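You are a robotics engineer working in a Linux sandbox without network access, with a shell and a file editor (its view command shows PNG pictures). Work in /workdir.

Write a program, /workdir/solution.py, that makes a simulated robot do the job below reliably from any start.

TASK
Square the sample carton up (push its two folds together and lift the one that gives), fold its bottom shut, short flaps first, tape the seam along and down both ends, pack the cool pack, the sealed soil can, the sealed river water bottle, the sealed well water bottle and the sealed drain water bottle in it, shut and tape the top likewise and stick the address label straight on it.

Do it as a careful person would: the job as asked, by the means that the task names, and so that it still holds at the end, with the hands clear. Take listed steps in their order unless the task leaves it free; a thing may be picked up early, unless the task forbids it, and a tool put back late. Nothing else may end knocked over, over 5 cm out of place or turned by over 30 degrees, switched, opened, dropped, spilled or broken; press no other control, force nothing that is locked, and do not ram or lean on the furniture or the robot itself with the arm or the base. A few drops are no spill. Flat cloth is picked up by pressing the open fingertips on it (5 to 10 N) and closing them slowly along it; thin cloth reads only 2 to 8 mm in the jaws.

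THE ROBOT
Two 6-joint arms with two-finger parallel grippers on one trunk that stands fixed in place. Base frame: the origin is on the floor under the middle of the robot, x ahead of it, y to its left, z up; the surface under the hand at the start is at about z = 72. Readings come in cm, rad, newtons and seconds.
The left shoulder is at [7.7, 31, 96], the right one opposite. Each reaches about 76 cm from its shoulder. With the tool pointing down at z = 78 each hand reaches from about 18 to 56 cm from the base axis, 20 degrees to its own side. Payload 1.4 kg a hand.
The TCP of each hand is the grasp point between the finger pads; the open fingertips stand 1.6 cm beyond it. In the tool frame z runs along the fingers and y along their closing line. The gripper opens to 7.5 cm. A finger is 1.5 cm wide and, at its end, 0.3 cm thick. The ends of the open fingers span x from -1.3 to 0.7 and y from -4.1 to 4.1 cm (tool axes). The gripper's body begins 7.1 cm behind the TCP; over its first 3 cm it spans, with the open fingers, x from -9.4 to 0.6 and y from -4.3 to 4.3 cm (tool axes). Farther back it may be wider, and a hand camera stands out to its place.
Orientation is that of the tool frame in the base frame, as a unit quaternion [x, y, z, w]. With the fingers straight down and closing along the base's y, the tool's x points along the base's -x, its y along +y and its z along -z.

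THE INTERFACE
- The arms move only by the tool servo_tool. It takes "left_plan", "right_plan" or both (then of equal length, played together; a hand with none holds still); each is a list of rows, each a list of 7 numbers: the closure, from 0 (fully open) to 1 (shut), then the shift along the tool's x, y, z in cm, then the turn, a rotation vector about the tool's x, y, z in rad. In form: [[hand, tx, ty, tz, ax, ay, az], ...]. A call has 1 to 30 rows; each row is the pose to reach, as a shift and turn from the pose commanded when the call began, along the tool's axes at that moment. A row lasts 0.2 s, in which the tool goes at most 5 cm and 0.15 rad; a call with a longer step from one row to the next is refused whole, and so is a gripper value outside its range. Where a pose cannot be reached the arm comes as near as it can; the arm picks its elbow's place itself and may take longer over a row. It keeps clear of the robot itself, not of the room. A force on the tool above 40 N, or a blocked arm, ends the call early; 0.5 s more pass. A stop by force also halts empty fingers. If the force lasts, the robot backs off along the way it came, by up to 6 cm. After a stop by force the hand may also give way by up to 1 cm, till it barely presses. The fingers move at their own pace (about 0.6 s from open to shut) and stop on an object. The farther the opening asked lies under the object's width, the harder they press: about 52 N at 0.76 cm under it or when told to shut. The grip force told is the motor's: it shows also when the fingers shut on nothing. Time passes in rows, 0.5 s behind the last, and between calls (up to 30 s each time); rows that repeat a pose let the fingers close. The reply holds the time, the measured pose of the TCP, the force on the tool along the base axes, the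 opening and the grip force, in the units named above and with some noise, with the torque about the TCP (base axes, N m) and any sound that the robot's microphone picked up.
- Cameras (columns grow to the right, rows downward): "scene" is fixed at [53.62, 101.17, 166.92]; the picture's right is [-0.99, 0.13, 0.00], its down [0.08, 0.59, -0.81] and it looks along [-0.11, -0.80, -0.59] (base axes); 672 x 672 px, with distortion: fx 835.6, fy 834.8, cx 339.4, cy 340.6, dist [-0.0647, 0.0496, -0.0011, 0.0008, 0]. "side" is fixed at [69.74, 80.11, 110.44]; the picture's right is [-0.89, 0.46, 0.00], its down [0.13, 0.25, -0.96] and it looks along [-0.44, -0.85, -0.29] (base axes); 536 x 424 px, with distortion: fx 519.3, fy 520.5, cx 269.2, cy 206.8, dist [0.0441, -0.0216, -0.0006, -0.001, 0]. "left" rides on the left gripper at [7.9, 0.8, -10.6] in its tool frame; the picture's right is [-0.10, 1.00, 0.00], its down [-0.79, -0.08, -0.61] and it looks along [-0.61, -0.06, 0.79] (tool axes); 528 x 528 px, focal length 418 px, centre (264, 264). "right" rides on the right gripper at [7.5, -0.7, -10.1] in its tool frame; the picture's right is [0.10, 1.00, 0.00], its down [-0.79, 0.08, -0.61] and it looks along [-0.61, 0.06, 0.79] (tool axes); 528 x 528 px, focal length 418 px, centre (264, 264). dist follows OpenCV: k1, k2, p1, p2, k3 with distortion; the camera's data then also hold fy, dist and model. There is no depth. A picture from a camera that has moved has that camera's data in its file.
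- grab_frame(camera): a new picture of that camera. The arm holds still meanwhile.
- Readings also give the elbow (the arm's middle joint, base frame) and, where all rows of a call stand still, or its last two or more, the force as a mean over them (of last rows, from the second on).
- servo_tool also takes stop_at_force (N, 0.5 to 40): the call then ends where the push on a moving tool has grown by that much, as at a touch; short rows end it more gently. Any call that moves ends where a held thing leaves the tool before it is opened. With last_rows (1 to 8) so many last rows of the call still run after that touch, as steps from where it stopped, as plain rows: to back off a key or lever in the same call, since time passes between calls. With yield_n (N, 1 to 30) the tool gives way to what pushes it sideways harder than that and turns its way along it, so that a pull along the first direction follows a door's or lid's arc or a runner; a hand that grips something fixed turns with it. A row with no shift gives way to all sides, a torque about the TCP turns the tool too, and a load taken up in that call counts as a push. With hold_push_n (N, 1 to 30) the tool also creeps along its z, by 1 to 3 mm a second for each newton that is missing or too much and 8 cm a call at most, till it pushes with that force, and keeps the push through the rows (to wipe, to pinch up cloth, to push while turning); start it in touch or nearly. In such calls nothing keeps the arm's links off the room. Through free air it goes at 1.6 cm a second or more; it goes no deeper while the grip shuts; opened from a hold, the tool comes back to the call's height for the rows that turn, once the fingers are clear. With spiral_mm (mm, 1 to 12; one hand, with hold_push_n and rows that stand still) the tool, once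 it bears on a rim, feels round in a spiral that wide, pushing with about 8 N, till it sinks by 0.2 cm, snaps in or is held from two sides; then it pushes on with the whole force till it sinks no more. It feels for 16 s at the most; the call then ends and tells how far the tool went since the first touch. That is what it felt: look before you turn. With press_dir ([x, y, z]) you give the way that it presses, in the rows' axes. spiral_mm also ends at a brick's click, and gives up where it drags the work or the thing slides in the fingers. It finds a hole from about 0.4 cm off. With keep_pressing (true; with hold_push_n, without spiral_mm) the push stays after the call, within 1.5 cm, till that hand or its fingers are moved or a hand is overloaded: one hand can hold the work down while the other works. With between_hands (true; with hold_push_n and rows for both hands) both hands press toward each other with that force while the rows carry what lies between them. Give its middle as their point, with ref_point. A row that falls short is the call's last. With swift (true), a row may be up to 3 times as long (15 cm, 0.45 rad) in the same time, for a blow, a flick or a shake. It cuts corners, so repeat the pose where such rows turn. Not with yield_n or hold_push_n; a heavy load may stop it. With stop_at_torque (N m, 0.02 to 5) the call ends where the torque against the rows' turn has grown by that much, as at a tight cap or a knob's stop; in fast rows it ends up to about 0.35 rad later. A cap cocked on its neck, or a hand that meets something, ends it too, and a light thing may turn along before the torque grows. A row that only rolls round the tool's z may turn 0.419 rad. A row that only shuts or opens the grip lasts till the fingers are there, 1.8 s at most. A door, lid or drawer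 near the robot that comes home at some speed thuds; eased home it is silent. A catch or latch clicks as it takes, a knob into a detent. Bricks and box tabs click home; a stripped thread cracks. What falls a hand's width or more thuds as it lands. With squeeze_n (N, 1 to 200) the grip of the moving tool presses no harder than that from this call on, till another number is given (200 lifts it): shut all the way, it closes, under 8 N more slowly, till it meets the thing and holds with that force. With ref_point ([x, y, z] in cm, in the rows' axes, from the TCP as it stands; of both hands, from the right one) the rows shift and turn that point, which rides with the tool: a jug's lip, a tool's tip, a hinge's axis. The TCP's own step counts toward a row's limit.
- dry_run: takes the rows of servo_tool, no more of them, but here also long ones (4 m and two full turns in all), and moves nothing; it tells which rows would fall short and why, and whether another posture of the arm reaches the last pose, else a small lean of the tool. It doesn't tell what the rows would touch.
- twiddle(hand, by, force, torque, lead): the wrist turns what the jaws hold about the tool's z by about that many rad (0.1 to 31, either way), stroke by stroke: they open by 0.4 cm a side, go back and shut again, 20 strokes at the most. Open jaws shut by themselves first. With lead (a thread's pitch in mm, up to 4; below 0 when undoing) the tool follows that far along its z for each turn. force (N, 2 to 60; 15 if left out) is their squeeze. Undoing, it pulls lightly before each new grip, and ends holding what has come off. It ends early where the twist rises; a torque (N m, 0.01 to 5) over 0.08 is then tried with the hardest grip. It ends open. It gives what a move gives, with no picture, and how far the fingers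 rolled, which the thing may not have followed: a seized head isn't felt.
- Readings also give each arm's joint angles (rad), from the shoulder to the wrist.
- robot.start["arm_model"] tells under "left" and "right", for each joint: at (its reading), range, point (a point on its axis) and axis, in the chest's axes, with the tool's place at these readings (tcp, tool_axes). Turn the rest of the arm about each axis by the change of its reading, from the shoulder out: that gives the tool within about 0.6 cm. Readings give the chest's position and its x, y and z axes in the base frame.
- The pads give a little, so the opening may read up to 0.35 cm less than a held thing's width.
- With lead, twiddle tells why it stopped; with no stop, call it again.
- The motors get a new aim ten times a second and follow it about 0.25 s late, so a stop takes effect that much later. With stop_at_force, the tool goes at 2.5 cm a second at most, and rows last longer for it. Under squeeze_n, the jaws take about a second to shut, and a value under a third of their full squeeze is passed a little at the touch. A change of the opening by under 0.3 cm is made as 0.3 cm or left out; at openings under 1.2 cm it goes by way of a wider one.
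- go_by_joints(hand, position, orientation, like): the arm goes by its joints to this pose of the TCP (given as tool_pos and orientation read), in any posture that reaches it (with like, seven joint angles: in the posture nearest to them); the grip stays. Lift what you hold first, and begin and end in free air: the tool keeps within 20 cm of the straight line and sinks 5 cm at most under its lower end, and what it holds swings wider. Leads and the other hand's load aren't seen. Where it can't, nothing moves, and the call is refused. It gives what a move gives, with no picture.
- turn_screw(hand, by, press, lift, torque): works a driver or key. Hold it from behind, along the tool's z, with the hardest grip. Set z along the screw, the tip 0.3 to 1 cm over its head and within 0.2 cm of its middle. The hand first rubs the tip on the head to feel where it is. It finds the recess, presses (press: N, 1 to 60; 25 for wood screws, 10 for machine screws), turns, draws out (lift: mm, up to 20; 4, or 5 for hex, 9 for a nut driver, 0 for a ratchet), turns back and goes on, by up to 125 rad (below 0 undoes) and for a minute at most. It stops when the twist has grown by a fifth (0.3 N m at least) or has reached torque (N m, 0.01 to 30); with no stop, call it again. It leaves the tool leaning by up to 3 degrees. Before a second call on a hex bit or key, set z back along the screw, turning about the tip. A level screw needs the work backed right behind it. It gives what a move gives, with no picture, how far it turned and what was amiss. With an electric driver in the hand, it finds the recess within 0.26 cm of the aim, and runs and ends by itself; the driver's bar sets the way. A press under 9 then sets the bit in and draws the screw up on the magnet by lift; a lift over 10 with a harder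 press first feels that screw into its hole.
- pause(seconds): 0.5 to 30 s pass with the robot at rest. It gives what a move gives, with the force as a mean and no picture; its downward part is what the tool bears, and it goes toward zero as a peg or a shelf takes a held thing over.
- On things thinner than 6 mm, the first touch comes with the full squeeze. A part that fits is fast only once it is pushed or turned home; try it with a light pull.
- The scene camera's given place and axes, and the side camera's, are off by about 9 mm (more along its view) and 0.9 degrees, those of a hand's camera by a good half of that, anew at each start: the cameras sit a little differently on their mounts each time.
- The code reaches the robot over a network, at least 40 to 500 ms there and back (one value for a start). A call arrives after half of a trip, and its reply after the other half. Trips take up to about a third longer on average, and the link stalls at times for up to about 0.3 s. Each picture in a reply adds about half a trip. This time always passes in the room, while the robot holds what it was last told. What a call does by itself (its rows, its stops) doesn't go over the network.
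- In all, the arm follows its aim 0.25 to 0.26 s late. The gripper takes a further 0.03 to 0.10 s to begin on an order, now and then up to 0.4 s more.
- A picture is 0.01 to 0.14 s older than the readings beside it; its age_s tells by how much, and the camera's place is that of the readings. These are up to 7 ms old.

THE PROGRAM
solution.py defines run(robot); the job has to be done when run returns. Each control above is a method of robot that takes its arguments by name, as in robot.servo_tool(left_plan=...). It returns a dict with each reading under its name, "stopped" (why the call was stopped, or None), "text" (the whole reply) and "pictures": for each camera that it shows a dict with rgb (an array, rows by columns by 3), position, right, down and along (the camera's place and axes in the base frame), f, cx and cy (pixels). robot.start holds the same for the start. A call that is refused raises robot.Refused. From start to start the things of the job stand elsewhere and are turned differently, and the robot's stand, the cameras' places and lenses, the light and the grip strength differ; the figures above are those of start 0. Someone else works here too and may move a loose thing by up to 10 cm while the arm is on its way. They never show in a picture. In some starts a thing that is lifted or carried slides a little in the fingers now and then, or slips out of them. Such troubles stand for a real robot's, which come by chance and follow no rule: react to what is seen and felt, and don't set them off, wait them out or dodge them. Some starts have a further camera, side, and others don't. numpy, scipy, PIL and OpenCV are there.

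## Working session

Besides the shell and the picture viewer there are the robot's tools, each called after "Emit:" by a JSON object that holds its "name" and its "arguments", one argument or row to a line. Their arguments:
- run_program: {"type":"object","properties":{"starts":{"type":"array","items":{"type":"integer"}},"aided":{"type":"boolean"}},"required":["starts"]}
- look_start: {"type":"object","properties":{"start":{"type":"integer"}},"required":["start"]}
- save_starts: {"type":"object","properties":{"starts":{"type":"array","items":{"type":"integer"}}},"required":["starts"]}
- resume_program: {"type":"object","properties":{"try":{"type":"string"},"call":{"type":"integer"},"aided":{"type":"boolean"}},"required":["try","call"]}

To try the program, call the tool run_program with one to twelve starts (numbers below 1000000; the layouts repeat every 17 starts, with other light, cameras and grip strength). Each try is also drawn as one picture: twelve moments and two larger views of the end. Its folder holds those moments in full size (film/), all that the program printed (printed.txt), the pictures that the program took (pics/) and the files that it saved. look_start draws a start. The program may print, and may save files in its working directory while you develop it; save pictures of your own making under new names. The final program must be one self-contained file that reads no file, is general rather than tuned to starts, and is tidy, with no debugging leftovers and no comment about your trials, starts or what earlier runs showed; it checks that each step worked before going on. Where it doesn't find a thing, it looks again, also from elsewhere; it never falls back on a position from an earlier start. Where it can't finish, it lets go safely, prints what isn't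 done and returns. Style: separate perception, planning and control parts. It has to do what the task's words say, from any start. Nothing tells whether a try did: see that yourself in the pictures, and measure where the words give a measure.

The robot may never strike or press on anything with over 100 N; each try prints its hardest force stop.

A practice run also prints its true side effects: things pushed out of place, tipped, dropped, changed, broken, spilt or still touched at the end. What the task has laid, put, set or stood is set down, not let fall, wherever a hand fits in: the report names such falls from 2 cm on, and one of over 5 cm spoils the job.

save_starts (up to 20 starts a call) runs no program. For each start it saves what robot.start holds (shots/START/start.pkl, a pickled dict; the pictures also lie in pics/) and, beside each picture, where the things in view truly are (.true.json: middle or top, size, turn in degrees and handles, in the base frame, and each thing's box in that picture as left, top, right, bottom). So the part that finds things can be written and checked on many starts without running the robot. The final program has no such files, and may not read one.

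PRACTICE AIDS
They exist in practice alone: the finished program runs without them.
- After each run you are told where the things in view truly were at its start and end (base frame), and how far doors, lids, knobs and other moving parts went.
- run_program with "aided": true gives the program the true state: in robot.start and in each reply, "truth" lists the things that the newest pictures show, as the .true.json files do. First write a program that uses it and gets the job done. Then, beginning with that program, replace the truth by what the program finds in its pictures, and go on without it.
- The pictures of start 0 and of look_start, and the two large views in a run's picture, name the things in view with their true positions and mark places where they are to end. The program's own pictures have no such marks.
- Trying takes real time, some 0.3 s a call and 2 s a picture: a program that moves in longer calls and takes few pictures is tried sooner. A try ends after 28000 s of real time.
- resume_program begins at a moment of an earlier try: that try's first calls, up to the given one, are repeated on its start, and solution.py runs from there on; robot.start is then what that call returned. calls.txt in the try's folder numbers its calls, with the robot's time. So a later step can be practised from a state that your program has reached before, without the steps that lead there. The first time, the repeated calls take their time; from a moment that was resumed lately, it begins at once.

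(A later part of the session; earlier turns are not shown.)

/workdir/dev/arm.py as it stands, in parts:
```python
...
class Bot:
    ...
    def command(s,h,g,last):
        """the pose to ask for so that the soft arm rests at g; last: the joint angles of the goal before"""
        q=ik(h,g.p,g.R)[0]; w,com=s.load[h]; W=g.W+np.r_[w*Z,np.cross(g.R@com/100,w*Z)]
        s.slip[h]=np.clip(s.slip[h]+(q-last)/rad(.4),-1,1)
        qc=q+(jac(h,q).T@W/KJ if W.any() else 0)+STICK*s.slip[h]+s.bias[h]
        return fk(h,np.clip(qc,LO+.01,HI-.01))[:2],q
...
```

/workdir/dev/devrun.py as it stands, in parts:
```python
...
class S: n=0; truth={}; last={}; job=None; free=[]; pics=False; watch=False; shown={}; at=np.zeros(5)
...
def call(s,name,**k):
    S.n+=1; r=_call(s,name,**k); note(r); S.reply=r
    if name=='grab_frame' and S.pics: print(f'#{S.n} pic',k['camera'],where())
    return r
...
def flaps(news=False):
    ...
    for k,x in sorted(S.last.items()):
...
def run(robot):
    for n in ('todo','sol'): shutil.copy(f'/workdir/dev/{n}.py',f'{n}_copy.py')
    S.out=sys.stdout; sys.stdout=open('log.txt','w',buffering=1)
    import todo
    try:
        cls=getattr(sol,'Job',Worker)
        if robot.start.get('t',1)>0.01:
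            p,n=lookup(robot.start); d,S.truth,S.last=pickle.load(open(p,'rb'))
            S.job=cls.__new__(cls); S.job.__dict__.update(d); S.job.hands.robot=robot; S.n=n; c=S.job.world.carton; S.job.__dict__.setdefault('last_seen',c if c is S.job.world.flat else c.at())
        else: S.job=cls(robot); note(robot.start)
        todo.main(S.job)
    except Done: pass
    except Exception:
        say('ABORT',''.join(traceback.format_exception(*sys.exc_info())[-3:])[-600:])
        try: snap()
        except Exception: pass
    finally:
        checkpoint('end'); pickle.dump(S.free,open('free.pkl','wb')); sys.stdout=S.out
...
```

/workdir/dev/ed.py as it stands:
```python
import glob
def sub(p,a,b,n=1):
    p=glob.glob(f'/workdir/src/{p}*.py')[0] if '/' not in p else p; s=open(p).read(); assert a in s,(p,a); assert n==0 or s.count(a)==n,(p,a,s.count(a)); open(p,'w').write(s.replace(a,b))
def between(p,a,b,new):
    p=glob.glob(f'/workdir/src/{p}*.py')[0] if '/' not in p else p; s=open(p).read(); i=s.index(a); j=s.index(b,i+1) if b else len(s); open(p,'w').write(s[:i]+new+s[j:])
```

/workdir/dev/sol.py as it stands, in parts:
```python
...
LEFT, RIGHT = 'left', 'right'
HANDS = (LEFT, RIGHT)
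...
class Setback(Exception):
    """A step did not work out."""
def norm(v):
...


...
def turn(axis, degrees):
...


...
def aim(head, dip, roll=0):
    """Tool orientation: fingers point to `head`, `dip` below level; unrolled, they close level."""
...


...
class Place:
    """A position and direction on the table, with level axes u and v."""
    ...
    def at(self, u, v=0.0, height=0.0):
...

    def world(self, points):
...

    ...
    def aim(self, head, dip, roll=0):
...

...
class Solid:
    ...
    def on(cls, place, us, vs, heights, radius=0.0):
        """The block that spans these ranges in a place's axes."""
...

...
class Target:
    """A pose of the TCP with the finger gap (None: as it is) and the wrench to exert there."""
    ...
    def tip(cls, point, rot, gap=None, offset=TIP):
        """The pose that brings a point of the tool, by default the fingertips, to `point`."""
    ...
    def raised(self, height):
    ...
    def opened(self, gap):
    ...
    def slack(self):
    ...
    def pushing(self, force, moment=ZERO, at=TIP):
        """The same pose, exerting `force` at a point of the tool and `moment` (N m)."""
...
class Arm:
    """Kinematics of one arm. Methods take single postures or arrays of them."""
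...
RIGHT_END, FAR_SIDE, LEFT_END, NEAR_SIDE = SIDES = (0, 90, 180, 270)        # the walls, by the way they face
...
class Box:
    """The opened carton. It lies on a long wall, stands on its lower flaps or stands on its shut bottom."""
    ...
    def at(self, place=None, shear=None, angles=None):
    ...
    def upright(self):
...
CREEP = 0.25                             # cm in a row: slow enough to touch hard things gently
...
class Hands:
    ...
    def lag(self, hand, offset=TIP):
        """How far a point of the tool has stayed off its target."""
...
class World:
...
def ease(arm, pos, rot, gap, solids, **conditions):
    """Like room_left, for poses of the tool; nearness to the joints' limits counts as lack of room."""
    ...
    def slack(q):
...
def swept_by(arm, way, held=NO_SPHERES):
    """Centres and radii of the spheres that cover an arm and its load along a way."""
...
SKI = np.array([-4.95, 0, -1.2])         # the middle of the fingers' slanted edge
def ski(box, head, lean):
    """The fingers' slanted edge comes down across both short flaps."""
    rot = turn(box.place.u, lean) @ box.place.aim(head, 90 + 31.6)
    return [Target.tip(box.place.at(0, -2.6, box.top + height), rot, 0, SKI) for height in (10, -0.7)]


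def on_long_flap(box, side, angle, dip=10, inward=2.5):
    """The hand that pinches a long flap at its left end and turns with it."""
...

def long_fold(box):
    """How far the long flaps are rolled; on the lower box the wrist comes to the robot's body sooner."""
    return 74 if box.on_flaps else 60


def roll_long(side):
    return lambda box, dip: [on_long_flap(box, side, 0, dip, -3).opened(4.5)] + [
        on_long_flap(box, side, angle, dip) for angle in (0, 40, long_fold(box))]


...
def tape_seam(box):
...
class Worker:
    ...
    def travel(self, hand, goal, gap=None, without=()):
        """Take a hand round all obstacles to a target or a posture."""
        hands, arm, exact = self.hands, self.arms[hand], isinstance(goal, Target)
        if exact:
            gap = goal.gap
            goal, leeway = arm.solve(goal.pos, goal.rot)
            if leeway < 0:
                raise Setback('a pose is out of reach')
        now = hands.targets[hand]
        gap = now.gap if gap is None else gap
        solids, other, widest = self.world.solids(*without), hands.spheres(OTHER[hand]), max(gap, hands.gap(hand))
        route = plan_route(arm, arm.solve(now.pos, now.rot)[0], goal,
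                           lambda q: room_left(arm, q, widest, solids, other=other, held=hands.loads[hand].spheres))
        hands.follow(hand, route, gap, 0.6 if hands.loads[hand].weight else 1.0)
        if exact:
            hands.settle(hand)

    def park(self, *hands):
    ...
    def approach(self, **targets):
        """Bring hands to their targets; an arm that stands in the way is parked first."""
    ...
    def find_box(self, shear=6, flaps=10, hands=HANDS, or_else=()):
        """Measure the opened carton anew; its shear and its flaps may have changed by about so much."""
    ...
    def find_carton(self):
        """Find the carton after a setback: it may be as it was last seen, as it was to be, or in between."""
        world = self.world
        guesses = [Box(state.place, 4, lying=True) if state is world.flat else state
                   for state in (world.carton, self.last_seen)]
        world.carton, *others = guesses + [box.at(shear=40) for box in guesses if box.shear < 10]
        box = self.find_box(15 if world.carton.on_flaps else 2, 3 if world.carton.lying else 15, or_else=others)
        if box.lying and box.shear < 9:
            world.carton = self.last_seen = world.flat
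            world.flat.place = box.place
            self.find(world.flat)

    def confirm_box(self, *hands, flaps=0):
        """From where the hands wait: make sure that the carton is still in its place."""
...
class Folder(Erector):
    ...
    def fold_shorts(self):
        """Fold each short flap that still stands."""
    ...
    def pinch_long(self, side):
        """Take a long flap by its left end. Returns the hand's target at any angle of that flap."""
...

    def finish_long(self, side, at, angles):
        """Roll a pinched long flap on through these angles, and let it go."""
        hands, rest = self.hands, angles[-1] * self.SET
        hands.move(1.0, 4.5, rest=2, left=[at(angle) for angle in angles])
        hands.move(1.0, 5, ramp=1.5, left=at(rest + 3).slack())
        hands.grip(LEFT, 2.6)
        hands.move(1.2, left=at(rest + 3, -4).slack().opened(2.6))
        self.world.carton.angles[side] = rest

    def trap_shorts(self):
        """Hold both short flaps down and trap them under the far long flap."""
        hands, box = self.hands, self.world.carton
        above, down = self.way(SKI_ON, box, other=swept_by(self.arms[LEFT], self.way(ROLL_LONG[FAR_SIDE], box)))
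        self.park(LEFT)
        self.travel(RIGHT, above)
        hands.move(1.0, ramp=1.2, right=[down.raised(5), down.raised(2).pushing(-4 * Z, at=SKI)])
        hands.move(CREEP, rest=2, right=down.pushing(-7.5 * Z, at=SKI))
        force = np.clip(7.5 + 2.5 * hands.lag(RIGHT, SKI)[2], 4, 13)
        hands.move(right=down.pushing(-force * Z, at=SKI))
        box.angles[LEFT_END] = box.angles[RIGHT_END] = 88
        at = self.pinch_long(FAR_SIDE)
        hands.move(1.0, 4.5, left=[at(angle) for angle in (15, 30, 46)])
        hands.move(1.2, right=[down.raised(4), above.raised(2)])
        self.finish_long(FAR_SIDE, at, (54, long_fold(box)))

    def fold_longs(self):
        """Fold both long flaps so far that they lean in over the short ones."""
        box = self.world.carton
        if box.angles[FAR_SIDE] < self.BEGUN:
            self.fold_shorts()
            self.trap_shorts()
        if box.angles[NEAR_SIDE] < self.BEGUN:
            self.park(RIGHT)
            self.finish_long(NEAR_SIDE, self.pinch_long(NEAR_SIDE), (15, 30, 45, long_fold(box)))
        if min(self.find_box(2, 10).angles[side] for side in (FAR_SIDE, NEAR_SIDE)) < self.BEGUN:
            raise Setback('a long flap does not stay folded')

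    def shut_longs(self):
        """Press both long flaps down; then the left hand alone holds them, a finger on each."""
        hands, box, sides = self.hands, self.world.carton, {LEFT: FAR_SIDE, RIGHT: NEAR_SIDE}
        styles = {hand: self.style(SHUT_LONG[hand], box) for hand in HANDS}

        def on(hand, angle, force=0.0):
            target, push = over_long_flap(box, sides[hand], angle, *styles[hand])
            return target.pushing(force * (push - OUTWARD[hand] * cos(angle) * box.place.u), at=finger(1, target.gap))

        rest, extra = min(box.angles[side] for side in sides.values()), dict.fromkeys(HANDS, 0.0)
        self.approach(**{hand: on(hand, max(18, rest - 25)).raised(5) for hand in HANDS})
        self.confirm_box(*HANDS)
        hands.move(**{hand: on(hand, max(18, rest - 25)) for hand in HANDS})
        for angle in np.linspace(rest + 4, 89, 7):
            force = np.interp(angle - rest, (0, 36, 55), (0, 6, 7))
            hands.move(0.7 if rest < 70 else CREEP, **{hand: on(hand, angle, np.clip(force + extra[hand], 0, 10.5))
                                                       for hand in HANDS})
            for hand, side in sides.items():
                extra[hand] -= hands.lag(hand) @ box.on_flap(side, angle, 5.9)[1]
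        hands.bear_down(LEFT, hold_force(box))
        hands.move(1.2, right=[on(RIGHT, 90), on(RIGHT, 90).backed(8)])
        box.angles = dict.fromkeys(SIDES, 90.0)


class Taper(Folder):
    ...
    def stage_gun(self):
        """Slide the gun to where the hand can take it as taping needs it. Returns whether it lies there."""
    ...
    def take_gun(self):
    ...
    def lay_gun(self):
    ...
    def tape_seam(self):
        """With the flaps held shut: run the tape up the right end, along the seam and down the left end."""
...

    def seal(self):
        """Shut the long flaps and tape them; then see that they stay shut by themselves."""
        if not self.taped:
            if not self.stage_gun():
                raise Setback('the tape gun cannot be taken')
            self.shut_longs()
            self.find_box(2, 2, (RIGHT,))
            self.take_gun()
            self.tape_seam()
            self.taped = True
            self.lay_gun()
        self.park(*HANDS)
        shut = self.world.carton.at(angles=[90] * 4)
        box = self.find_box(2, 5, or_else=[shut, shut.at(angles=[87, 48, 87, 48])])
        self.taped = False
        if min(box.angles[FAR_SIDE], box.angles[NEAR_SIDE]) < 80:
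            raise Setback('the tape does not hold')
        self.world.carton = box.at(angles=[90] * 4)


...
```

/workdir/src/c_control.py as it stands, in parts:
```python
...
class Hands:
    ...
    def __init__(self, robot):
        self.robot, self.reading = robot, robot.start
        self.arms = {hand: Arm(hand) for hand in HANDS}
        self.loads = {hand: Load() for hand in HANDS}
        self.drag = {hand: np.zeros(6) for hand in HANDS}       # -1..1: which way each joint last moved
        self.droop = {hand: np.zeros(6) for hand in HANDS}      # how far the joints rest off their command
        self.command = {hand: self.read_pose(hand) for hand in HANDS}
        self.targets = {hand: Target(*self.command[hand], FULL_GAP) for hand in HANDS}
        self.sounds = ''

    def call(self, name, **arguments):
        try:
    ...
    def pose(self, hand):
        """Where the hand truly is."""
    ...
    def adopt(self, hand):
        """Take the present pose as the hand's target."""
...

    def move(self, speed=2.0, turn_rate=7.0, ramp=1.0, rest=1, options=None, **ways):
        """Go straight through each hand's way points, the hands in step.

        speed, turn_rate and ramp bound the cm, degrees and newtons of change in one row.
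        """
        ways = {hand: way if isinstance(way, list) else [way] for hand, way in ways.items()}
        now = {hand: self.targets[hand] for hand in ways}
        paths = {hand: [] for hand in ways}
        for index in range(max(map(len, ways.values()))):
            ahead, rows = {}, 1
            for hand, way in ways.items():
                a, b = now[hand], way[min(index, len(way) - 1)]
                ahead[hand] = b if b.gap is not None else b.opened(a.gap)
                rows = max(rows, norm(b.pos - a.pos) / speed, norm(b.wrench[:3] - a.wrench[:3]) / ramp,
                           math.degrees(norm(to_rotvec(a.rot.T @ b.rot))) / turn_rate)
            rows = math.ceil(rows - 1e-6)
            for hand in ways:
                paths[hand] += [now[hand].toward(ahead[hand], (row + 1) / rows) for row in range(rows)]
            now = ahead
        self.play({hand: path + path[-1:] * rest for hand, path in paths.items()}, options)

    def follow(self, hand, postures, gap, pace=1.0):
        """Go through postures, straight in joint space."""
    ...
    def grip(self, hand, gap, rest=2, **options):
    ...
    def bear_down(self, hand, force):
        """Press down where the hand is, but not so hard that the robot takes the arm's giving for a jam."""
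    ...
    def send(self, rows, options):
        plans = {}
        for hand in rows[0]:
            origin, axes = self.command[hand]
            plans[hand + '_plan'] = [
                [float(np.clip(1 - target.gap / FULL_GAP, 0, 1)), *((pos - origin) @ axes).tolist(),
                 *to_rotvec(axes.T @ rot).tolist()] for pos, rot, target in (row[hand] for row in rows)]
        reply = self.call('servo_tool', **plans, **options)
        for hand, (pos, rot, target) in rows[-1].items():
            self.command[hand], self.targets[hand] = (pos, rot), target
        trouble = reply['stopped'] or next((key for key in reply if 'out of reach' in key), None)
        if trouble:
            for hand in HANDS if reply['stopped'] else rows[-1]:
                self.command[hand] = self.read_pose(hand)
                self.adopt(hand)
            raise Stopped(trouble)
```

```bash
cd /workdir; grep -A26 "cannot bear down" runs/126_start30/log.txt | cut -c1-160 | grep -v look_at; grep -A3 "shut_longs:2902" runs/12[0-5]*/log.txt | grep -B3 ",83 e" | cut -c1-190 | tail -30; grep -h -B12 "11 fold the long top" runs/12[0-5]*/log.txt | grep "box  " | cut -c1-120 | tail
```

```text
Setback while trying to tape the top: the hand cannot bear down
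#671 let_go:3292 L 43,-11,85 e-0.2,0.3,-0.4 a1 g5.6 | R 36,-20,83 e-0.1,0.0,-0.0 a0 g0.0 
   T [49.0, -12.0, 77.2] yaw -58 tilt 90 | Ft=46
#672 withdraw:2299 R 36,-20,83 e-0.7,0.1,0.2 a2 g1.6 
   T [49.0, -12.0, 77.2] yaw -57 tilt 90 | Bt=27
#673 withdraw:2307 R 36,-23,86 e0.1,-0.0,-0.3 a0 g1.6 
   T [49.0, -12.0, 77.2] yaw -57 tilt 90 | Bt=24
#674 withdraw:2307 R 36,-23,92 e0.1,-0.1,-0.3 a0 g1.6 
#675 withdraw:2299 L 43,-11,85 e-0.4,0.3,-0.4 a2 g7.2 
   T [49.0, -12.0, 77.2] yaw -57 tilt 90 | Ft=38
#676 withdraw:2307 L 42,-9,88 e-1.4,0.4,-1.4 a5 g7.2 
   T [48.5, -11.7, 77.2] yaw -56 tilt 90 | Ft=34
#677 withdraw:2307 L 42,-9,94 e-1.1,0.2,-1.5 a5 g7.2 
#678 withdraw:2307 L 42,-9,100 e-0.7,-0.0,-0.8 a4 g7.2 
#679 park:2283 L 37,51,111 e1.2,-0.0,0.4 a5 g7.2 
#680 park:2283 R 37,-51,111 e-0.0,-0.1,-0.0 a0 g1.6 
   box  [ 41.9 -15.4 -54.4  90.8  97.4  34.8  84.3  26.4] err [ 0.2  0.9  1.6  0.2 12.1  1.3 -1.1  2.2] (np.float64(0.844059405940594), 2)
   find tape gun [  6.1 -52.3 356.5] err [ 1.5 -0.   1.5] [0.77, 0.49]
#689 approach:2292 L 43,-9,95 e-1.2,0.1,-1.0 a5 g5.6 
#690 approach:2292 L 43,-9,95 e-0.7,0.6,-1.7 a4 g5.6 
#691 approach:2292 R 38,-22,93 e0.0,0.1,-0.1 a1 g0.0 
#695 shut_longs:2902 L 43,-9,90 e-1.0,0.8,-0.7 a3 g5.6 | R 38,-22,88 e0.1,0.1,-0.0 a1 g0.0 
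#696 shut_longs:2904 L 38,-11,83 e-0.7,-0.2,0.4 a1 g5.6 F-0,-0,-7 | R 42,-19,83 e-0.0,0.2,0.0 a0 g0.0 F0,0,-7 
   T [48.5, -11.7, 77.2] yaw -56 tilt 90 | Bt=90 Ft=90 Lt=90 Rt=90
```

```bash
cd /workdir; cat > tmp/a2.py <<'EOF'
from st import *
L,R=Arm(LEFT),Arm(RIGHT)
for W in [(42,-17,-60),(38,-18.7,-53),(40,-22,-60),(40,-14,-60),(44,-18,-60),(44,-10,-52),(39,-17,-63)]:
    box=Box(Place(*W),90).upright(); out=[]
    for side in (FAR_SIDE,NEAR_SIDE):
      for dip in (12,20,28):
        ts=[on_long_flap(box,side,a,dip) for a in (60,74,84)]
        out.append(f'{dip}:'+','.join(f'{ease(L,t.pos[None],t.rot[None],t.gap,[])[0]:.1f}' for t in ts))
      out.append('|')
    print(W,*out)
EOF
cd tmp; python3 a2.py; grep -h -B3 -A3 "finish_long.*would meet" ../runs/1[012]*/log.txt | cut -c1-260; grep -h "'left_joint\|joint angles" ../src/*.py
```

```text
(42, -17, -60) 12:0.8,-2.4,-4.5 20:2.9,-0.1,-3.0 28:4.1,-0.7,-1.2 | 12:2.3,-0.4,-2.4 20:5.7,2.8,-0.2 28:7.3,6.6,2.3 |
(38, -18.7, -53) 12:-0.3,-1.8,-3.8 20:1.3,-2.8,-1.8 28:2.1,-2.3,-5.7 | 12:-1.5,-2.8,-4.9 20:-0.4,-0.3,-3.2 28:1.0,1.4,-1.2 |
(40, -22, -60) 12:1.3,-0.0,-1.9 20:2.3,-1.8,-0.3 28:3.6,-1.4,-3.9 | 12:2.4,0.8,-1.1 20:3.7,3.6,0.8 28:5.3,5.7,3.0 |
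(40, -14, -60) 12:-1.7,-5.2,-7.4 20:1.9,-2.8,-5.9 28:3.3,-1.7,-3.9 | 12:0.1,-2.9,-5.0 20:3.7,0.6,-2.7 28:5.3,4.7,0.1 |
(44, -18, -60) 12:2.1,-1.0,-3.0 20:4.1,0.7,-1.6 28:5.1,0.7,-0.8 | 12:3.7,1.1,-0.8 20:7.7,4.3,1.4 28:9.3,8.1,3.9 |
(44, -10, -52) 12:-2.0,-5.4,-7.6 20:1.8,-2.8,-5.9 28:3.9,-0.8,-3.8 | 12:-0.6,-3.7,-5.8 20:4.0,-0.3,-3.5 28:6.7,3.6,-0.9 |
(39, -17, -63) 12:-0.4,-3.8,-5.9 20:2.0,-1.5,-4.5 28:3.3,-1.7,-2.6 | 12:1.3,-1.5,-3.6 20:3.7,1.8,-1.3 28:5.3,5.7,1.4 |
   T [48.2, -7.8, 77.2] yaw -59 tilt 90 | Ft=46
#526 fold_longs:2636 R 36,-9,95 e0.3,-0.1,-0.3 a1 g0.0 
   T [48.1, -7.8, 77.2] yaw -59 tilt 90 | Lt=87
#527 finish_long:2618 L 39,-4,84 e-0.2,0.6,0.5 a7 g0.3 F0,0,-4 STOP left hand out of reach, approached as far as the arm can left hand out of reach, approached as far as the arm can: row 7 (row 7: the arm would meet the robot's body; s
   T [47.8, -7.6, 77.3] yaw -59 tilt 90 | Bt=-7 Ft=66
ABORT   File "/workdir/dev/devrun.py", line 21, in send
    try: _send(s,rows,opt)
        self.offset = np.zeros(6)            # true joint angles less their readings
        """True joint angles less their readings, in this posture and under this wrench."""
```

```bash
cd /workdir/dev; python3 - <<'EOF'
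from ed import *
between('f_','def long_fold(box):','def roll_long(side):','''def long_fold(box, side):
    """How far a long flap is rolled; at the lower box's far flap the wrist comes to the robot's body sooner."""
    return 60 if side == FAR_SIDE and not box.on_flaps else 75


''')
sub('f_',"(0, 40, long_fold(box))","(0, 40, long_fold(box, side))")
sub('m_',"(54, long_fold(box))","(54, long_fold(box, FAR_SIDE))")
sub('m_',"(15, 30, 45, long_fold(box))","(15, 30, 45, long_fold(box, NEAR_SIDE))")
between('m_',"        rest, extra = min(box.angles","        hands.bear_down(LEFT","""        rests = {hand: box.angles[side] for hand, side in sides.items()}
        stops = (0.08, 0.5), (0.38, 3), (0.65, 5.5), (0.84, 6.5), (1, 7)
        self.approach(**{hand: on(hand, max(18, rest - 25)).raised(5) for hand, rest in rests.items()})
        self.confirm_box(*HANDS)
        hands.move(**{hand: on(hand, max(18, rest - 25)) for hand, rest in rests.items()})
        hands.move(0.7 if min(rests.values()) < 70 else CREEP, **{
            hand: [on(hand, rest + share * (89 - rest), force) for share, force in stops] for hand, rest in rests.items()})
        if max(norm(hands.lag(hand)) for hand in HANDS) > 2.6:
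            raise Setback('a long flap does not shut')
""")
sub('c_',"""        self.sounds = ''

    def call""","""        self.adrift = set()                                     # hands whose command is not exactly known
        self.sounds = ''

    def call""")
sub('c_',"""                self.adopt(hand)
            raise Stopped""","""                self.adopt(hand)
                self.adrift.add(hand)
            raise Stopped""")
sub('c_',"""    def move(self, speed""",'''    def anchor(self, hand):
        """In free air: rows are relative, so after a stop the command is given once as an absolute pose."""
        if hand in self.adrift:
            pos, rot = self.command[hand]
            with suppress(Setback):
                self.call('go_by_joints', hand=hand, position=pos.tolist(), like=list(self.reading[hand + '_joint angles']),
                          orientation=Rotation.from_matrix(rot).as_quat().tolist())
                self.adrift.remove(hand)

    def move(self, speed''')
sub('j_',"""        hands.follow(hand, route, gap, 0.6 if hands.loads[hand].weight else 1.0)
""","""        hands.follow(hand, route, gap, 0.6 if hands.loads[hand].weight else 1.0)
        if not exact:
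            hands.anchor(hand)
""")
sub('./devrun.py',"S.job.__dict__.setdefault(","S.job.hands.__dict__.setdefault('adrift',set()); S.job.__dict__.setdefault(")
sub('./devrun.py',"    if name=='grab_frame' and","    if name=='go_by_joints': print(f'#{S.n} anchor',k['hand'],s.lag(k['hand']),r['stopped'],r['text'][:0])\n    if name=='grab_frame' and")
EOF
./build; ./summ 126_start30; ./summ 126_start28
```

```text
--- 126_start30: 1@45 2@117 3@158 4@236 5@285 6@313 7@404 8@433 9@592 10@626 11@654 12@776 13@792 14@823 15@839 end@845 
Setback while trying to stand it up: the flap is not in the fingers
Setback while trying to stand it up: the flap is not in the fingers
Setback while trying to stand it up: the flap is not in the fingers
Setback while trying to tape the top: the hand cannot bear down
The carton is packed, taped and labelled.
--- 126_start28: 1@44 2@113 3@163 4@226 5@275 6@303 7@396 8@428 9@577 10@612 11@640 12@765 13@791 14@823 15@841 end@847 
Setback while trying to stand it up: the flap is not in the fingers
Setback while trying to stand it up: the flap is not in the fingers
Setback while trying to tape the top: the hand cannot bear down
The carton is packed, taped and labelled.
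```

```bash
cd /workdir; sed -n '/^def locate_box/,/^def [a-z_]*(/p' src/d_perception.py; sed -n '/^class Box/,/def pieces/p' src/b_things.py; grep -n "SIDES =\|^HALF_LENGTH\|^FLAT_SIDE\|LONG_HINGE.*=" src/b_things.py
```

```text
def locate_box(guesses, pictures, spread, scale=3):
    """The box whose silhouette and outline fit the pictures, and the share of the outline that does.

    spread: how far each of a guess's numbers may be off.
    """
    spread, middle = np.array(spread, float), guesses[0].place.at(0, 0, 10)
    votes = [np.select([picture.classes == CARD, among(picture.classes, {DARK, HIDDEN})], [1.0, 0.0], -1.0)
             * (scale * max(10, picture.depth(middle)) / picture.focal[0]) ** 2 for picture in pictures]
    votes = [cv2.resize(vote, tuple(np.array(vote.shape[::-1]) // scale), interpolation=cv2.INTER_AREA) for vote in votes]

    def area(guess, steps):
        pieces = np.array(guess.like(guess.numbers + steps * spread).pieces())
        return sum((vote * silhouette(picture, pieces, scale)).sum()
                   for picture, vote in zip(pictures, votes)) - 2 * steps @ steps

    def fit(guess):
        steps, score = climb(partial(area, guess), np.eye(len(spread))[spread > 0])
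        found = guess.like(guess.numbers + steps * spread)
        return score + (80 * roofed(found, pictures) if found.lying else 0), found

    _, box = max(map(fit, guesses), key=lambda pair: pair[0])
    numbers, quality = fit_outlines(lambda trial: [(box.like(trial).pieces(), {CARD}, SEEN - {CARD, DARK})],
                                    box.numbers, spread / 2, pictures)
    return box.like(numbers), quality


def find_table(survey):
class Box:
    """The opened carton. It lies on a long wall, stands on its lower flaps or stands on its shut bottom."""

    name = 'carton'

    def __init__(self, place, shear, lying=False, on_flaps=True):
        self.place, self.shear, self.lying, self.on_flaps = place, shear, lying, on_flaps
        self.angles = dict.fromkeys(SIDES, 0.0)                     # of the upper flaps; 90 is shut

    @property
    def middle(self):
        """The height of the walls' middle."""
        return FLAT_SIDE if self.on_flaps else LONG_HINGE + BOARD / 2

    @property
    def top(self):
        """The height of the upper face when it is shut."""
        return self.middle + LONG_HINGE + BOARD / 2

    @property
    def numbers(self):
        return np.array([*self.place.numbers, self.shear, *self.angles.values()])

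    def like(self, numbers):
        box = Box(Place(*numbers[:3]), numbers[3], self.lying, self.on_flaps)
        box.angles = dict(zip(SIDES, numbers[4:]))
        return box

    def at(self, place=None, shear=None, angles=None):
        return self.like([*(place or self.place).numbers, shear or self.shear, *(angles or self.angles.values())])

    def upright(self):
        return Box(self.place, self.shear, on_flaps=False)

    def panels(self):
        """The walls, with the lower flaps, and the upper flaps."""
        a, b, panels = HALF_LENGTH * X, HALF_WIDTH * heading(self.shear), []
        for side, middle, along in zip(SIDES, (a, b, -a, -b), (b, -a, -b, a)):
            hinge, out, angle = LONG_HINGE if side % 180 else SHORT_HINGE, np.cross(unit(along), Z), self.angles[side]
            panels += [panel(middle, along, out, Z, -hinge - (FLAP if self.on_flaps else BOARD / 2), hinge),
                       panel(middle + hinge * Z, along - 0.35 * unit(along), cos(angle) * out + sin(angle) * Z,
                             cos(angle) * Z - sin(angle) * out, 0, FLAP)]
        if not self.on_flaps:
            panels.append(panel(-LONG_HINGE * Z, a, Z, Y, -HALF_WIDTH, HALF_WIDTH))
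        rot = self.place.rot @ spin(0, math.pi / 2 * self.lying)
        centre = self.place.origin + (rot @ b + BOARD / 2 * Z if self.lying else self.middle * Z)
        return [Solid(centre + rot @ solid.centre, solid.half, rot @ solid.rot) for solid in panels]

    def pieces(self):
160:HALF_LENGTH, HALF_WIDTH, BOARD = 11.7, 8.18, 0.36                   # of the walls' middle planes
161:FLAP, LONG_HINGE, SHORT_HINGE = 8.05, 5.07, 4.7                     # hinges: from the walls' middle
178:RIGHT_END, FAR_SIDE, LEFT_END, NEAR_SIDE = SIDES = (0, 90, 180, 270)        # the walls, by the way they face
```

```bash
cd /workdir/dev; python3 - <<'EOF'
from ed import *
sub('b_things','''    def upright(self):
''','''    def sprung(self):
        """The shut box as it would be if one long flap or both had sprung up again."""
        return [self.at(angles=[87, far, 87, near]) for far, near in ((32, 90), (90, 38), (44, 44))]

    def upright(self):
''')
sub('j_',"""        world.carton, *others = guesses + [box.at(shear=40) for box in guesses if box.shear < 10]
""","""        world.carton, *others = guesses + [box.at(shear=40) for box in guesses if box.shear < 10]
        if max(box.angles[FAR_SIDE] for box in guesses) > 60:
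            others += world.carton.sprung()
""")
between('n_','    def seal(self):',None,'''    def check_shut(self, *hands):
        shut = self.world.carton.at(angles=[90] * 4)
        self.world.carton = shut
        box = self.find_box(2, 4, hands, or_else=shut.sprung())
        if min(box.angles[FAR_SIDE], box.angles[NEAR_SIDE]) < 76:
            raise Setback('the long flaps are not shut')
        self.world.carton = box.at(angles=[90] * 4)

    def seal(self):
        """Shut the long flaps and tape them; then see that they stay shut by themselves."""
        if not self.taped:
            if not self.stage_gun():
                raise Setback('the tape gun cannot be taken')
            self.shut_longs()
            self.check_shut(RIGHT)
            self.take_gun()
            self.tape_seam()
            self.taped = True
            self.lay_gun()
        self.park(*HANDS)
        self.taped = False
        self.check_shut(*HANDS)
''')
EOF
./build; grep -n "taped" ../src/*.py
```

```text
../src/g_layout.py:63:        for taped in (box.at(place), box.at(place).upright()):
../src/g_layout.py:64:            room = min(room, PIN_DOWN.rate(arms[LEFT], taped, fixtures, other=taping_spheres(arms[RIGHT], taped))[1][0])
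../src/n_tape.py:10:    taped = False                        # a whole strip is laid, and not yet inspected
../src/n_tape.py:188:        if not self.taped:
../src/n_tape.py:195:            self.taped = True
../src/n_tape.py:198:        self.taped = False
../src/z_job.py:91:        print('Not done: ' + '; '.join(left) if left else 'The carton is packed, taped and labelled.')
```

```bash
cd /workdir/dev; python3 - <<'EOF'
from ed import *
between('n_','    def check_shut(self, *hands):',None,'''    def looks_shut(self, *hands):
        shut = self.world.carton = self.world.carton.at(angles=[90] * 4)
        box = self.find_box(2, 4, hands, or_else=shut.sprung())
        if min(box.angles[FAR_SIDE], box.angles[NEAR_SIDE]) > 76:
            self.world.carton = box.at(angles=[90] * 4)
        return self.world.carton is not box

    def seal(self):
        """Shut the long flaps and tape them; then see that they stay shut by themselves."""
        if not self.taped:
            if not self.stage_gun():
                raise Setback('the tape gun cannot be taken')
            self.shut_longs()
            if not self.looks_shut(RIGHT):
                raise Setback('a long flap has slipped from under the fingers')
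            self.take_gun()
            self.tape_seam()
            self.taped = True
            self.lay_gun()
        self.park(*HANDS)
        shut, self.taped = self.looks_shut(*HANDS), False
        if not shut:
            raise Setback('the tape does not hold')
''')
EOF
./build; cat > once.py <<'EOF'
hands.adrift|={LEFT,RIGHT}
EOF
```

```text
(no output)
```

Emit:
{"name": "resume_program", "arguments": {
  "try": "126_start30",
  "call": 626,
  "aided": true
}}

```text
start 30: the program ran to its end; ended at 2030 s after 179 calls; force stops 0; side effects: none; picture: runs/130_start30/film.png
truly, at the start (base frame, cm): sample carton middle [31.7, -10.8, 72.2], turned -141.0 degrees; cool pack middle [55.3, 1.4, 73.2], turned 131.0 degrees; sample carton inside top [28.9, -7.3, 80.3], turned -141.0 degrees; sealed soil can middle [67.9, 5.7, 73.6], turned -47.0 degrees; sealed river water bottle middle [56.0, 13.1, 75.8], turned 147.0 degrees; sealed well water bottle middle [43.2, 4.4, 75.8], turned 36.0 degrees; sealed drain water bottle middle [62.4, 9.9, 75.8], turned -55.0 degrees; address label middle [62.9, -14.1, 79.5], turned -115.0 degrees; sample carton front bottom flap middle [26.0, -3.7, 72.2], turned to 0.0 degrees (shut 90.0, open 0.0); sample carton left bottom flap middle [29.0, -1.8, 72.8], turned to 0.0 degrees (shut 90.0, open 0.0); sample carton left wall middle [34.5, -8.6, 72.8], turned to 2.0 degrees (shut 90.0, open 0.0); sample carton back bottom flap middle [13.5, -13.7, 73.1], turned to 0.0 degrees (shut 90.0, open 0.0); sample carton back wall middle [19.2, -20.8, 73.1], turned to 178.0 degrees (shut 90.0, open 0.0); sample carton left top flap middle [39.9, -15.4, 72.8], turned to 0.0 degrees (shut 90.0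, open 0.0); sample carton front top flap middle [37.4, -17.9, 72.2], turned to 0.0 degrees (shut 90.0, open 0.0); sample carton back top flap middle [25.0, -27.9, 73.1], turned to 0.0 degrees (shut 90.0, open 0.0)
truly, at the end (base frame, cm): sample carton middle [48.9, -12.2, 77.2], turned -60.0 degrees; cool pack middle [42.8, -17.2, 73.9], turned -59.0 degrees; sample carton inside top [41.8, -16.4, 72.8], turned -60.0 degrees; sealed soil can middle [46.0, -11.4, 75.0], turned -73.0 degrees; sealed river water bottle middle [37.2, -9.2, 76.5], turned -73.0 degrees; sealed well water bottle middle [46.8, -24.2, 76.5], turned -112.0 degrees; sealed drain water bottle middle [37.7, -19.5, 76.1], turned -21.0 degrees; address label middle [62.9, -14.1, 79.5], turned -115.0 degrees; carton leaflet middle [36.5, -59.3, 85.3], turned -137.0 degrees; sample carton right top flap middle [45.7, -23.0, 81.9], turned to 89.8 degrees (shut 90.0, open 0.0)
truly, parts that move: sample carton front bottom flap turns from 90 (shut) to 0 (open) degrees: 0 at the start, -4.7 to 90.3 on the way, 90 at the end; sample carton left bottom flap turns from 90 (shut) to 0 (open) degrees: 0 at the start, 0 to 133.4 on the way, 89.7 at the end; sample carton left wall turns from 90 (shut) to 0 (open) degrees: 2 at the start, 2 to 117.3 on the way, 89.8 at the end; sample carton back bottom flap turns from 90 (shut) to 0 (open) degrees: 0 at the start, -1.5 to 90.3 on the way, 90 at the end; sample carton back wall turns from 90 (shut) to 0 (open) degrees: 178 at the start, 62.7 to 178 on the way, 90.2 at the end; sample carton left top flap turns from 90 (shut) to 0 (open) degrees: 0 at the start, -1.3 to 107.1 on the way, 89.8 at the end; sample carton front top flap turns from 90 (shut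) to 0 (open) degrees: 0 at the start, -2.5 to 90.1 on the way, 90.1 at the end; sample carton back top flap turns from 90 (shut) to 0 (open) degrees: 0 at the start, -1.5 to 90.3 on the way, 89.9 at the end
```

```bash
cd /workdir; rm dev/once.py; grep -v "roll:\|look_at" runs/130_start30/log.txt | cut -c1-150 | head -70; dev/summ 130
```

```text
resume (np.float64(0.04123105625617745), '/workdir/runs/126_start30/state/626.pkl', 626)
#628 park:2308 L 37,51,111 e-0.1,0.0,-0.0 a1 g0.0 
   T [48.9, -13.2, 77.2] yaw -64 tilt 90 | Bb=90 Bw=91 Lt=57 Lw=89 Rt=54 Rw=89
#629 anchor left [-0.1  0.1 -0. ] None 
#630 trap_shorts:2894 R 37,-12,93 e-0.1,-0.2,-0.0 a1 g0.0 
   T [48.9, -13.2, 77.2] yaw -64 tilt 90 | Lb=90
#631 trap_shorts:2895 R 37,-12,84 e0.5,-0.7,-0.6 a2 g0.0 F0,0,-4 
   T [48.8, -13.0, 77.2] yaw -64 tilt 90 | Lt=83 Rt=67
#632 trap_shorts:2896 R 37,-12,82 e0.5,-0.7,-0.9 a2 g0.0 F0,0,-8 
   T [48.8, -13.0, 77.2] yaw -64 tilt 90 | Lt=100 Rt=87
#633 trap_shorts:2898 R 37,-12,82 e0.5,-0.7,-1.0 a2 g0.0 F0,0,-6 
#634 pinch_long:2869 L 42,1,88 e-0.1,-0.1,-0.1 a0 g4.5 
#635 pinch_long:2870 L 45,-5,88 e-0.1,-0.0,0.0 a0 g4.5 
#636 pinch_long:2871 L 45,-5,88 e0.2,0.2,0.0 a1 g0.3 
   T [48.7, -13.0, 77.2] yaw -64 tilt 90 | Ft=3
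#637 trap_shorts:2901 L 41,-7,86 e0.1,-0.0,0.1 a0 g0.3 F0,0,-4 
   T [48.7, -13.0, 77.2] yaw -64 tilt 90 | Ft=47
#638 trap_shorts:2902 R 37,-12,95 e0.2,-0.2,-0.2 a1 g0.0 
   T [48.7, -13.0, 77.2] yaw -64 tilt 90 | Fb=90 Lt=88
#639 finish_long:2883 L 41,-7,85 e0.0,0.1,0.0 a1 g0.3 F0,0,-4 
   T [48.7, -12.9, 77.2] yaw -64 tilt 90 | Ft=62
#640 finish_long:2884 L 42,-6,87 e0.2,0.1,0.1 a0 g0.2 
   T [48.7, -13.0, 77.2] yaw -64 tilt 90 | Ft=36 Rt=84
#641 finish_long:2885 L 42,-6,87 e0.1,0.1,0.1 a0 g2.6 
   T [48.7, -13.0, 77.2] yaw -64 tilt 90 | Ft=28 Rt=82
#642 finish_long:2886 L 39,-0,87 e-0.1,0.1,-0.3 a1 g2.5 
#643 park:2308 R 37,-51,111 e-0.2,-0.1,-0.1 a1 g0.0 
#644 anchor right [-0.2 -0.1 -0.1] None 
#645 pinch_long:2869 L 28,-7,88 e-0.0,0.0,-0.2 a0 g4.5 
#646 pinch_long:2870 L 31,-12,88 e-0.1,0.0,-0.0 a0 g4.5 
#647 pinch_long:2871 L 31,-12,88 e0.0,0.1,0.0 a1 g0.3 
#648 finish_long:2883 L 36,-10,84 e3.4,-0.1,5.3 a11 g0.3 F0,0,-4 
   T [51.4, -14.4, 77.9] yaw -62 tilt 72 | Bt=49 Ft=22 Rt=87
#649 finish_long:2884 L 34,-10,87 e0.2,-0.4,0.1 a2 g0.3 
   T [48.9, -14.2, 77.2] yaw -67 tilt 90 | Bt=40 Lt=86
#650 finish_long:2885 L 34,-10,87 e0.1,-0.4,0.2 a2 g2.6 
   T [49.0, -14.2, 77.2] yaw -67 tilt 90 | Bt=31 Rt=85
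#651 finish_long:2886 L 31,-5,87 e0.1,0.0,-0.2 a0 g2.6 
   T [49.0, -14.0, 77.2] yaw -69 tilt 90 | Bt=23 Lt=83
   box  [ 41.6 -16.5 -68.2  90.9  88.2  25.   88.7  25.9] err [0.2 0.5 0.8 0.8 nan 2.8 5.5 3.2] (np.float64(0.9065155807365439), 2)
   box  [ 41.  -16.5 -67.5  88.4  88.8  25.7  88.7  28.8] err [-0.3  0.4  1.5 -1.7  nan  3.5  5.5  6.1] (np.float64(0.7851002865329513), 2)
   off leafl[1.6 0.8 1.9] addre[0.1 1.4 1.2] tape [ 2.  -0.2  2.7]
== checkpoint 658 11 fold the long top flaps  cpu=1 t=1647
#660 approach:2317 L 35,-2,82 e-0.1,0.1,-0.3 a1 g0.0 
#661 approach:2317 R 47,-31,82 e0.1,0.2,0.0 a1 g0.0 
   T [49.0, -14.0, 77.2] yaw -69 tilt 90 | Rb=90 Rt=83
#662 centre_box:3207 L 36,-5,80 e-0.0,0.1,-0.1 a0 g0.0 | R 46,-28,80 e-0.2,0.1,-0.3 a1 g0.0 
#663 centre_box:3208 L 36,-5,80 e0.2,-0.2,0.3 a1 g0.0 F2,-5,0 | R 46,-28,80 e-0.2,0.1,-0.3 a0 g0.0 F-2,5,0 
#664 centre_box:3211 L 36,-5,80 e1.2,0.2,0.4 a3 g0.0 F4,-4,0 | R 48,-27,80 e0.0,0.1,-0.2 a1 g0.0 F-1,5,0 
   T [49.8, -12.5, 77.2] yaw -62 tilt 90 |
#665 centre_box:3212 L 34,-2,82 e-0.0,0.0,-0.1 a0 g0.0 | R 50,-30,82 e0.0,-0.1,0.1 a0 g0.0 
   box  [ 42.8 -15.3 -61.2  89.8  88.9  24.1  88.6  25.3] err [0.2 0.9 0.8 0.4 nan 1.8 5.5 2.9] (np.float64(0.8981723237597912), 2)
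   find tape gun [  6.2 -52.2 356.5] err [1.6 0.1 1.5] [0.76, 0.51]
#673 approach:2317 L 45,-9,95 e-0.3,-0.1,0.2 a1 g5.6 
#674 approach:2317 R 38,-21,93 e-0.1,0.1,-0.1 a0 g0.0 
#678 shut_longs:2930 L 45,-9,90 e-0.1,-0.4,0.8 a1 g5.6 | R 38,-21,88 e-0.0,0.2,-0.0 a0 g0.0 
#679 shut_longs:2931 L 39,-10,83 e3.7,-0.2,2.4 a8 g5.6 F-0,-0,-7 | R 42,-19,83 e-4.3,0.1,0.9 a13 g0.0 F0,0,-7 
   T [49.8, -12.4, 77.2] yaw -62 tilt 90 | Bt=56 Ft=50 Lt=88 Rt=88
Setback while trying to tape the top: a long flap does not shut
#681 let_go:3327 L 39,-10,83 e3.8,-0.2,2.2 a8 g5.6 | R 42,-19,83 e-4.2,0.1,0.8 a12 g0.0 
   T [49.8, -12.4, 77.2] yaw -62 tilt 90 | Ft=48
#682 withdraw:2324 R 42,-19,83 e-4.4,0.3,1.0 a13 g1.5 
   T [50.1, -11.9, 77.2] yaw -60 tilt 90 | Bt=58
#683 withdraw:2332 R 42,-23,86 e-0.3,0.3,0.0 a1 g1.6 
   T [50.4, -11.2, 77.2] yaw -49 tilt 90 | Bt=32
#684 withdraw:2332 R 42,-23,92 e-0.1,0.2,0.0 a1 g1.6 
#685 withdraw:2332 R 42,-23,98 e0.1,0.2,-0.0 a1 g1.6 
#686 withdraw:2324 L 39,-10,83 e3.3,-0.3,2.1 a8 g7.2 
   T [50.3, -11.2, 77.2] yaw -49 tilt 90 | Ft=44
#687 withdraw:2332 L 38,-8,87 e0.5,0.3,-0.4 a1 g7.2 
--- 130_start30: 11@658 12@805 end@805 
Setback while trying to tape the top: a long flap does not shut
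```

```bash
cd /workdir; cat > tmp/a2.py <<'EOF'
from st import *
L,R=Arm(LEFT),Arm(RIGHT)
def ski2(box,head,lean):
    rot = turn(box.place.u, lean) @ box.place.aim(head, 90 + 31.6)
    return [Target.tip(box.place.at(0, 2.6, box.top + height), rot, 0, SKI) for height in (10, -0.7)]
for W in [(42,-17,-60),(38,-18.7,-53),(40,-22,-60),(40,-14,-60),(44,-10,-52),(39,-17,-63)]:
  for box in (Box(Place(*W),90),Box(Place(*W),90).upright()):
    out=[]
    for dip in (20,28,38,48):
        ts=[on_long_flap(box,NEAR_SIDE,0,dip,-3.5).opened(4.5)]+[on_long_flap(box,NEAR_SIDE,a,dip) for a in (45,75,88)]
        out.append(f'{dip}:'+','.join(f'{ease(L,t.pos[None],t.rot[None],t.gap,[])[0]:.0f}' for t in ts))
    o=swept_by(L,ts[:0]+[on_long_flap(box,NEAR_SIDE,0,28,-3.5).opened(4.5)]+[on_long_flap(box,NEAR_SIDE,a,28) for a in (0,45,88)])
    for st in itertools.product((0,180),(0,8,-8,-15)):
        ts=ski2(box,*st); out.append(f'{st}'.replace(' ','')+f'{min(ease(R,t.pos[None],t.rot[None],0,[],other=o)[0] for t in ts):.0f}')
    print(W,box.top,*out)
EOF
cd tmp; python3 a2.py
```

```text
(42, -17, -60) 18.37 20:6,8,7,2 28:8,10,9,4 38:10,11,9,7 48:11,11,6,4 (0,0)-4 (0,8)-0 (0,-8)-10 (0,-15)-14 (180,0)-2 (180,8)-1 (180,-8)-2 (180,-15)-7
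(42, -17, -60) 10.5 20:1,5,2,-1 28:1,7,6,1 38:3,9,9,3 48:5,10,6,4 (0,0)2 (0,8)3 (0,-8)-2 (0,-15)-6 (180,0)-2 (180,8)-1 (180,-8)-1 (180,-15)-1
(38, -18.7, -53) 18.37 20:5,4,3,-0 28:7,6,5,1 38:10,9,7,4 48:10,11,9,6 (0,0)-3 (0,8)-0 (0,-8)-7 (0,-15)-10 (180,0)-2 (180,8)-1 (180,-8)-1 (180,-15)-2
(38, -18.7, -53) 10.5 20:-3,-1,-1,-4 28:-1,0,1,-3 38:2,3,4,-0 48:4,5,6,2 (0,0)3 (0,8)3 (0,-8)-0 (0,-15)-3 (180,0)-2 (180,8)-1 (180,-8)-1 (180,-15)-1
(40, -22, -60) 18.37 20:5,6,6,3 28:7,8,8,5 38:10,11,10,7 48:11,11,8,6 (0,0)-4 (0,8)-0 (0,-8)-7 (0,-15)-11 (180,0)-2 (180,8)-1 (180,-8)-1 (180,-15)-2
(40, -22, -60) 10.5 20:-1,3,3,-0 28:-0,5,6,2 38:2,7,8,4 48:5,9,8,6 (0,0)2 (0,8)3 (0,-8)-1 (0,-15)-4 (180,0)-2 (180,8)-1 (180,-8)-1 (180,-15)-1
(40, -14, -60) 18.37 20:5,6,6,0 28:7,8,8,2 38:10,11,8,5 48:11,11,5,4 (0,0)-2 (0,8)2 (0,-8)-7 (0,-15)-13 (180,0)-2 (180,8)-1 (180,-8)-4 (180,-15)-8
(40, -14, -60) 10.5 20:-1,3,0,-4 28:-0,5,4,-2 38:2,7,8,1 48:5,9,5,4 (0,0)3 (0,8)3 (0,-8)0 (0,-15)-3 (180,0)-2 (180,8)-1 (180,-8)-1 (180,-15)-1
(44, -10, -52) 18.37 20:5,8,5,-0 28:7,9,9,1 38:10,11,9,4 48:11,11,6,4 (0,0)-10 (0,8)-4 (0,-8)-11 (0,-15)-13 (180,0)-2 (180,8)-1 (180,-8)-9 (180,-15)-11
(44, -10, -52) 10.5 20:-0,5,-1,-5 28:0,6,3,-3 38:3,8,9,0 48:5,10,6,4 (0,0)-1 (0,8)3 (0,-8)-9 (0,-15)-10 (180,0)-2 (180,8)-1 (180,-8)-1 (180,-15)-5
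(39, -17, -63) 18.37 20:5,6,6,1 28:7,8,8,3 38:10,11,8,6 48:11,11,6,4 (0,0)-1 (0,8)2 (0,-8)-5 (0,-15)-9 (180,0)-2 (180,8)-1 (180,-8)-2 (180,-15)-6
(39, -17, -63) 10.5 20:-1,3,2,-3 28:-0,5,5,-0 38:2,7,8,2 48:5,9,6,4 (0,0)3 (0,8)3 (0,-8)1 (0,-15)-2 (180,0)-2 (180,8)-1 (180,-8)-1 (180,-15)-1
```

```bash
cd /workdir/dev; python3 - <<'EOF'
from ed import *
between('f_','def long_fold(box, side):','def roll_long(side):','''def long_folds(box):
    """The long flaps in their order, and how far each is rolled.

    The first has to stay well folded, or the short flaps wedge it. At the lower box's far flap the wrist has less room.
    """
    return {FAR_SIDE: 75, NEAR_SIDE: 75} if box.on_flaps else {NEAR_SIDE: 84, FAR_SIDE: 60}


''')
sub('f_',"(0, 40, long_fold(box, side))","(0, 40, long_folds(box)[side])")
sub('f_','''    """The fingers' slanted edge comes down across both short flaps."""
    rot = turn(box.place.u, lean) @ box.place.aim(head, 90 + 31.6)
    return [Target.tip(box.place.at(0, -2.6, box.top + height), rot, 0, SKI) for height in (10, -0.7)]
''','''    """The fingers' slanted edge comes down across both short flaps, out of the first long flap's way."""
    rot, (first, _) = turn(box.place.u, lean) @ box.place.aim(head, 90 + 31.6), long_folds(box)
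    return [Target.tip(box.place.at(0, -2.6 * sin(first), box.top + height), rot, 0, SKI) for height in (10, -0.7)]
''')
between('m_','    def finish_long(self','    def shut_longs(self','''    def finish_long(self, side, at, start):
        """Roll a pinched long flap on from this angle, and let it go."""
        hands, fold = self.hands, long_folds(self.world.carton)[side]
        hands.move(1.0, 4.5, rest=2, left=[at(angle) for angle in np.linspace(start, fold, 4)])
        rest = fold * self.SET
        hands.move(1.0, 5, ramp=1.5, left=at(rest).slack())
        hands.grip(LEFT, 2.6)
        hands.move(1.2, left=at(rest, -4).slack().opened(2.6))
        self.world.carton.angles[side] = rest

    def trap_shorts(self, side):
        """Hold both short flaps down and trap them under a long flap."""
        hands, box = self.hands, self.world.carton
        above, down = self.way(SKI_ON, box, other=swept_by(self.arms[LEFT], self.way(ROLL_LONG[side], box)))
        self.park(LEFT)
        self.travel(RIGHT, above)
        hands.move(1.0, ramp=1.2, right=[down.raised(5), down.raised(2).pushing(-4 * Z, at=SKI)])
        hands.move(CREEP, rest=2, right=down.pushing(-7.5 * Z, at=SKI))
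        force = np.clip(7.5 + 2.5 * hands.lag(RIGHT, SKI)[2], 4, 13)
        hands.move(right=down.pushing(-force * Z, at=SKI))
        box.angles[LEFT_END] = box.angles[RIGHT_END] = 88
        at = self.pinch_long(side)
        hands.move(1.0, 4.5, left=[at(angle) for angle in (15, 30, 48)])
        hands.move(1.2, right=[down.raised(4), above.raised(2)])
        self.finish_long(side, at, 52)

    def fold_longs(self):
        """Fold both long flaps so far that they lean in over the short ones."""
        first, second = long_folds(self.world.carton)
        if self.world.carton.angles[first] < self.BEGUN:
            self.fold_shorts()
            self.trap_shorts(first)
        if self.world.carton.angles[second] < self.BEGUN:
            self.park(RIGHT)
            self.finish_long(second, self.pinch_long(second), 15)
        if min(self.find_box(2, 10).angles[side] for side in (first, second)) < self.BEGUN:
            raise Setback('a long flap does not stay folded')

''')
EOF
./build
```

```text
(no output)
```

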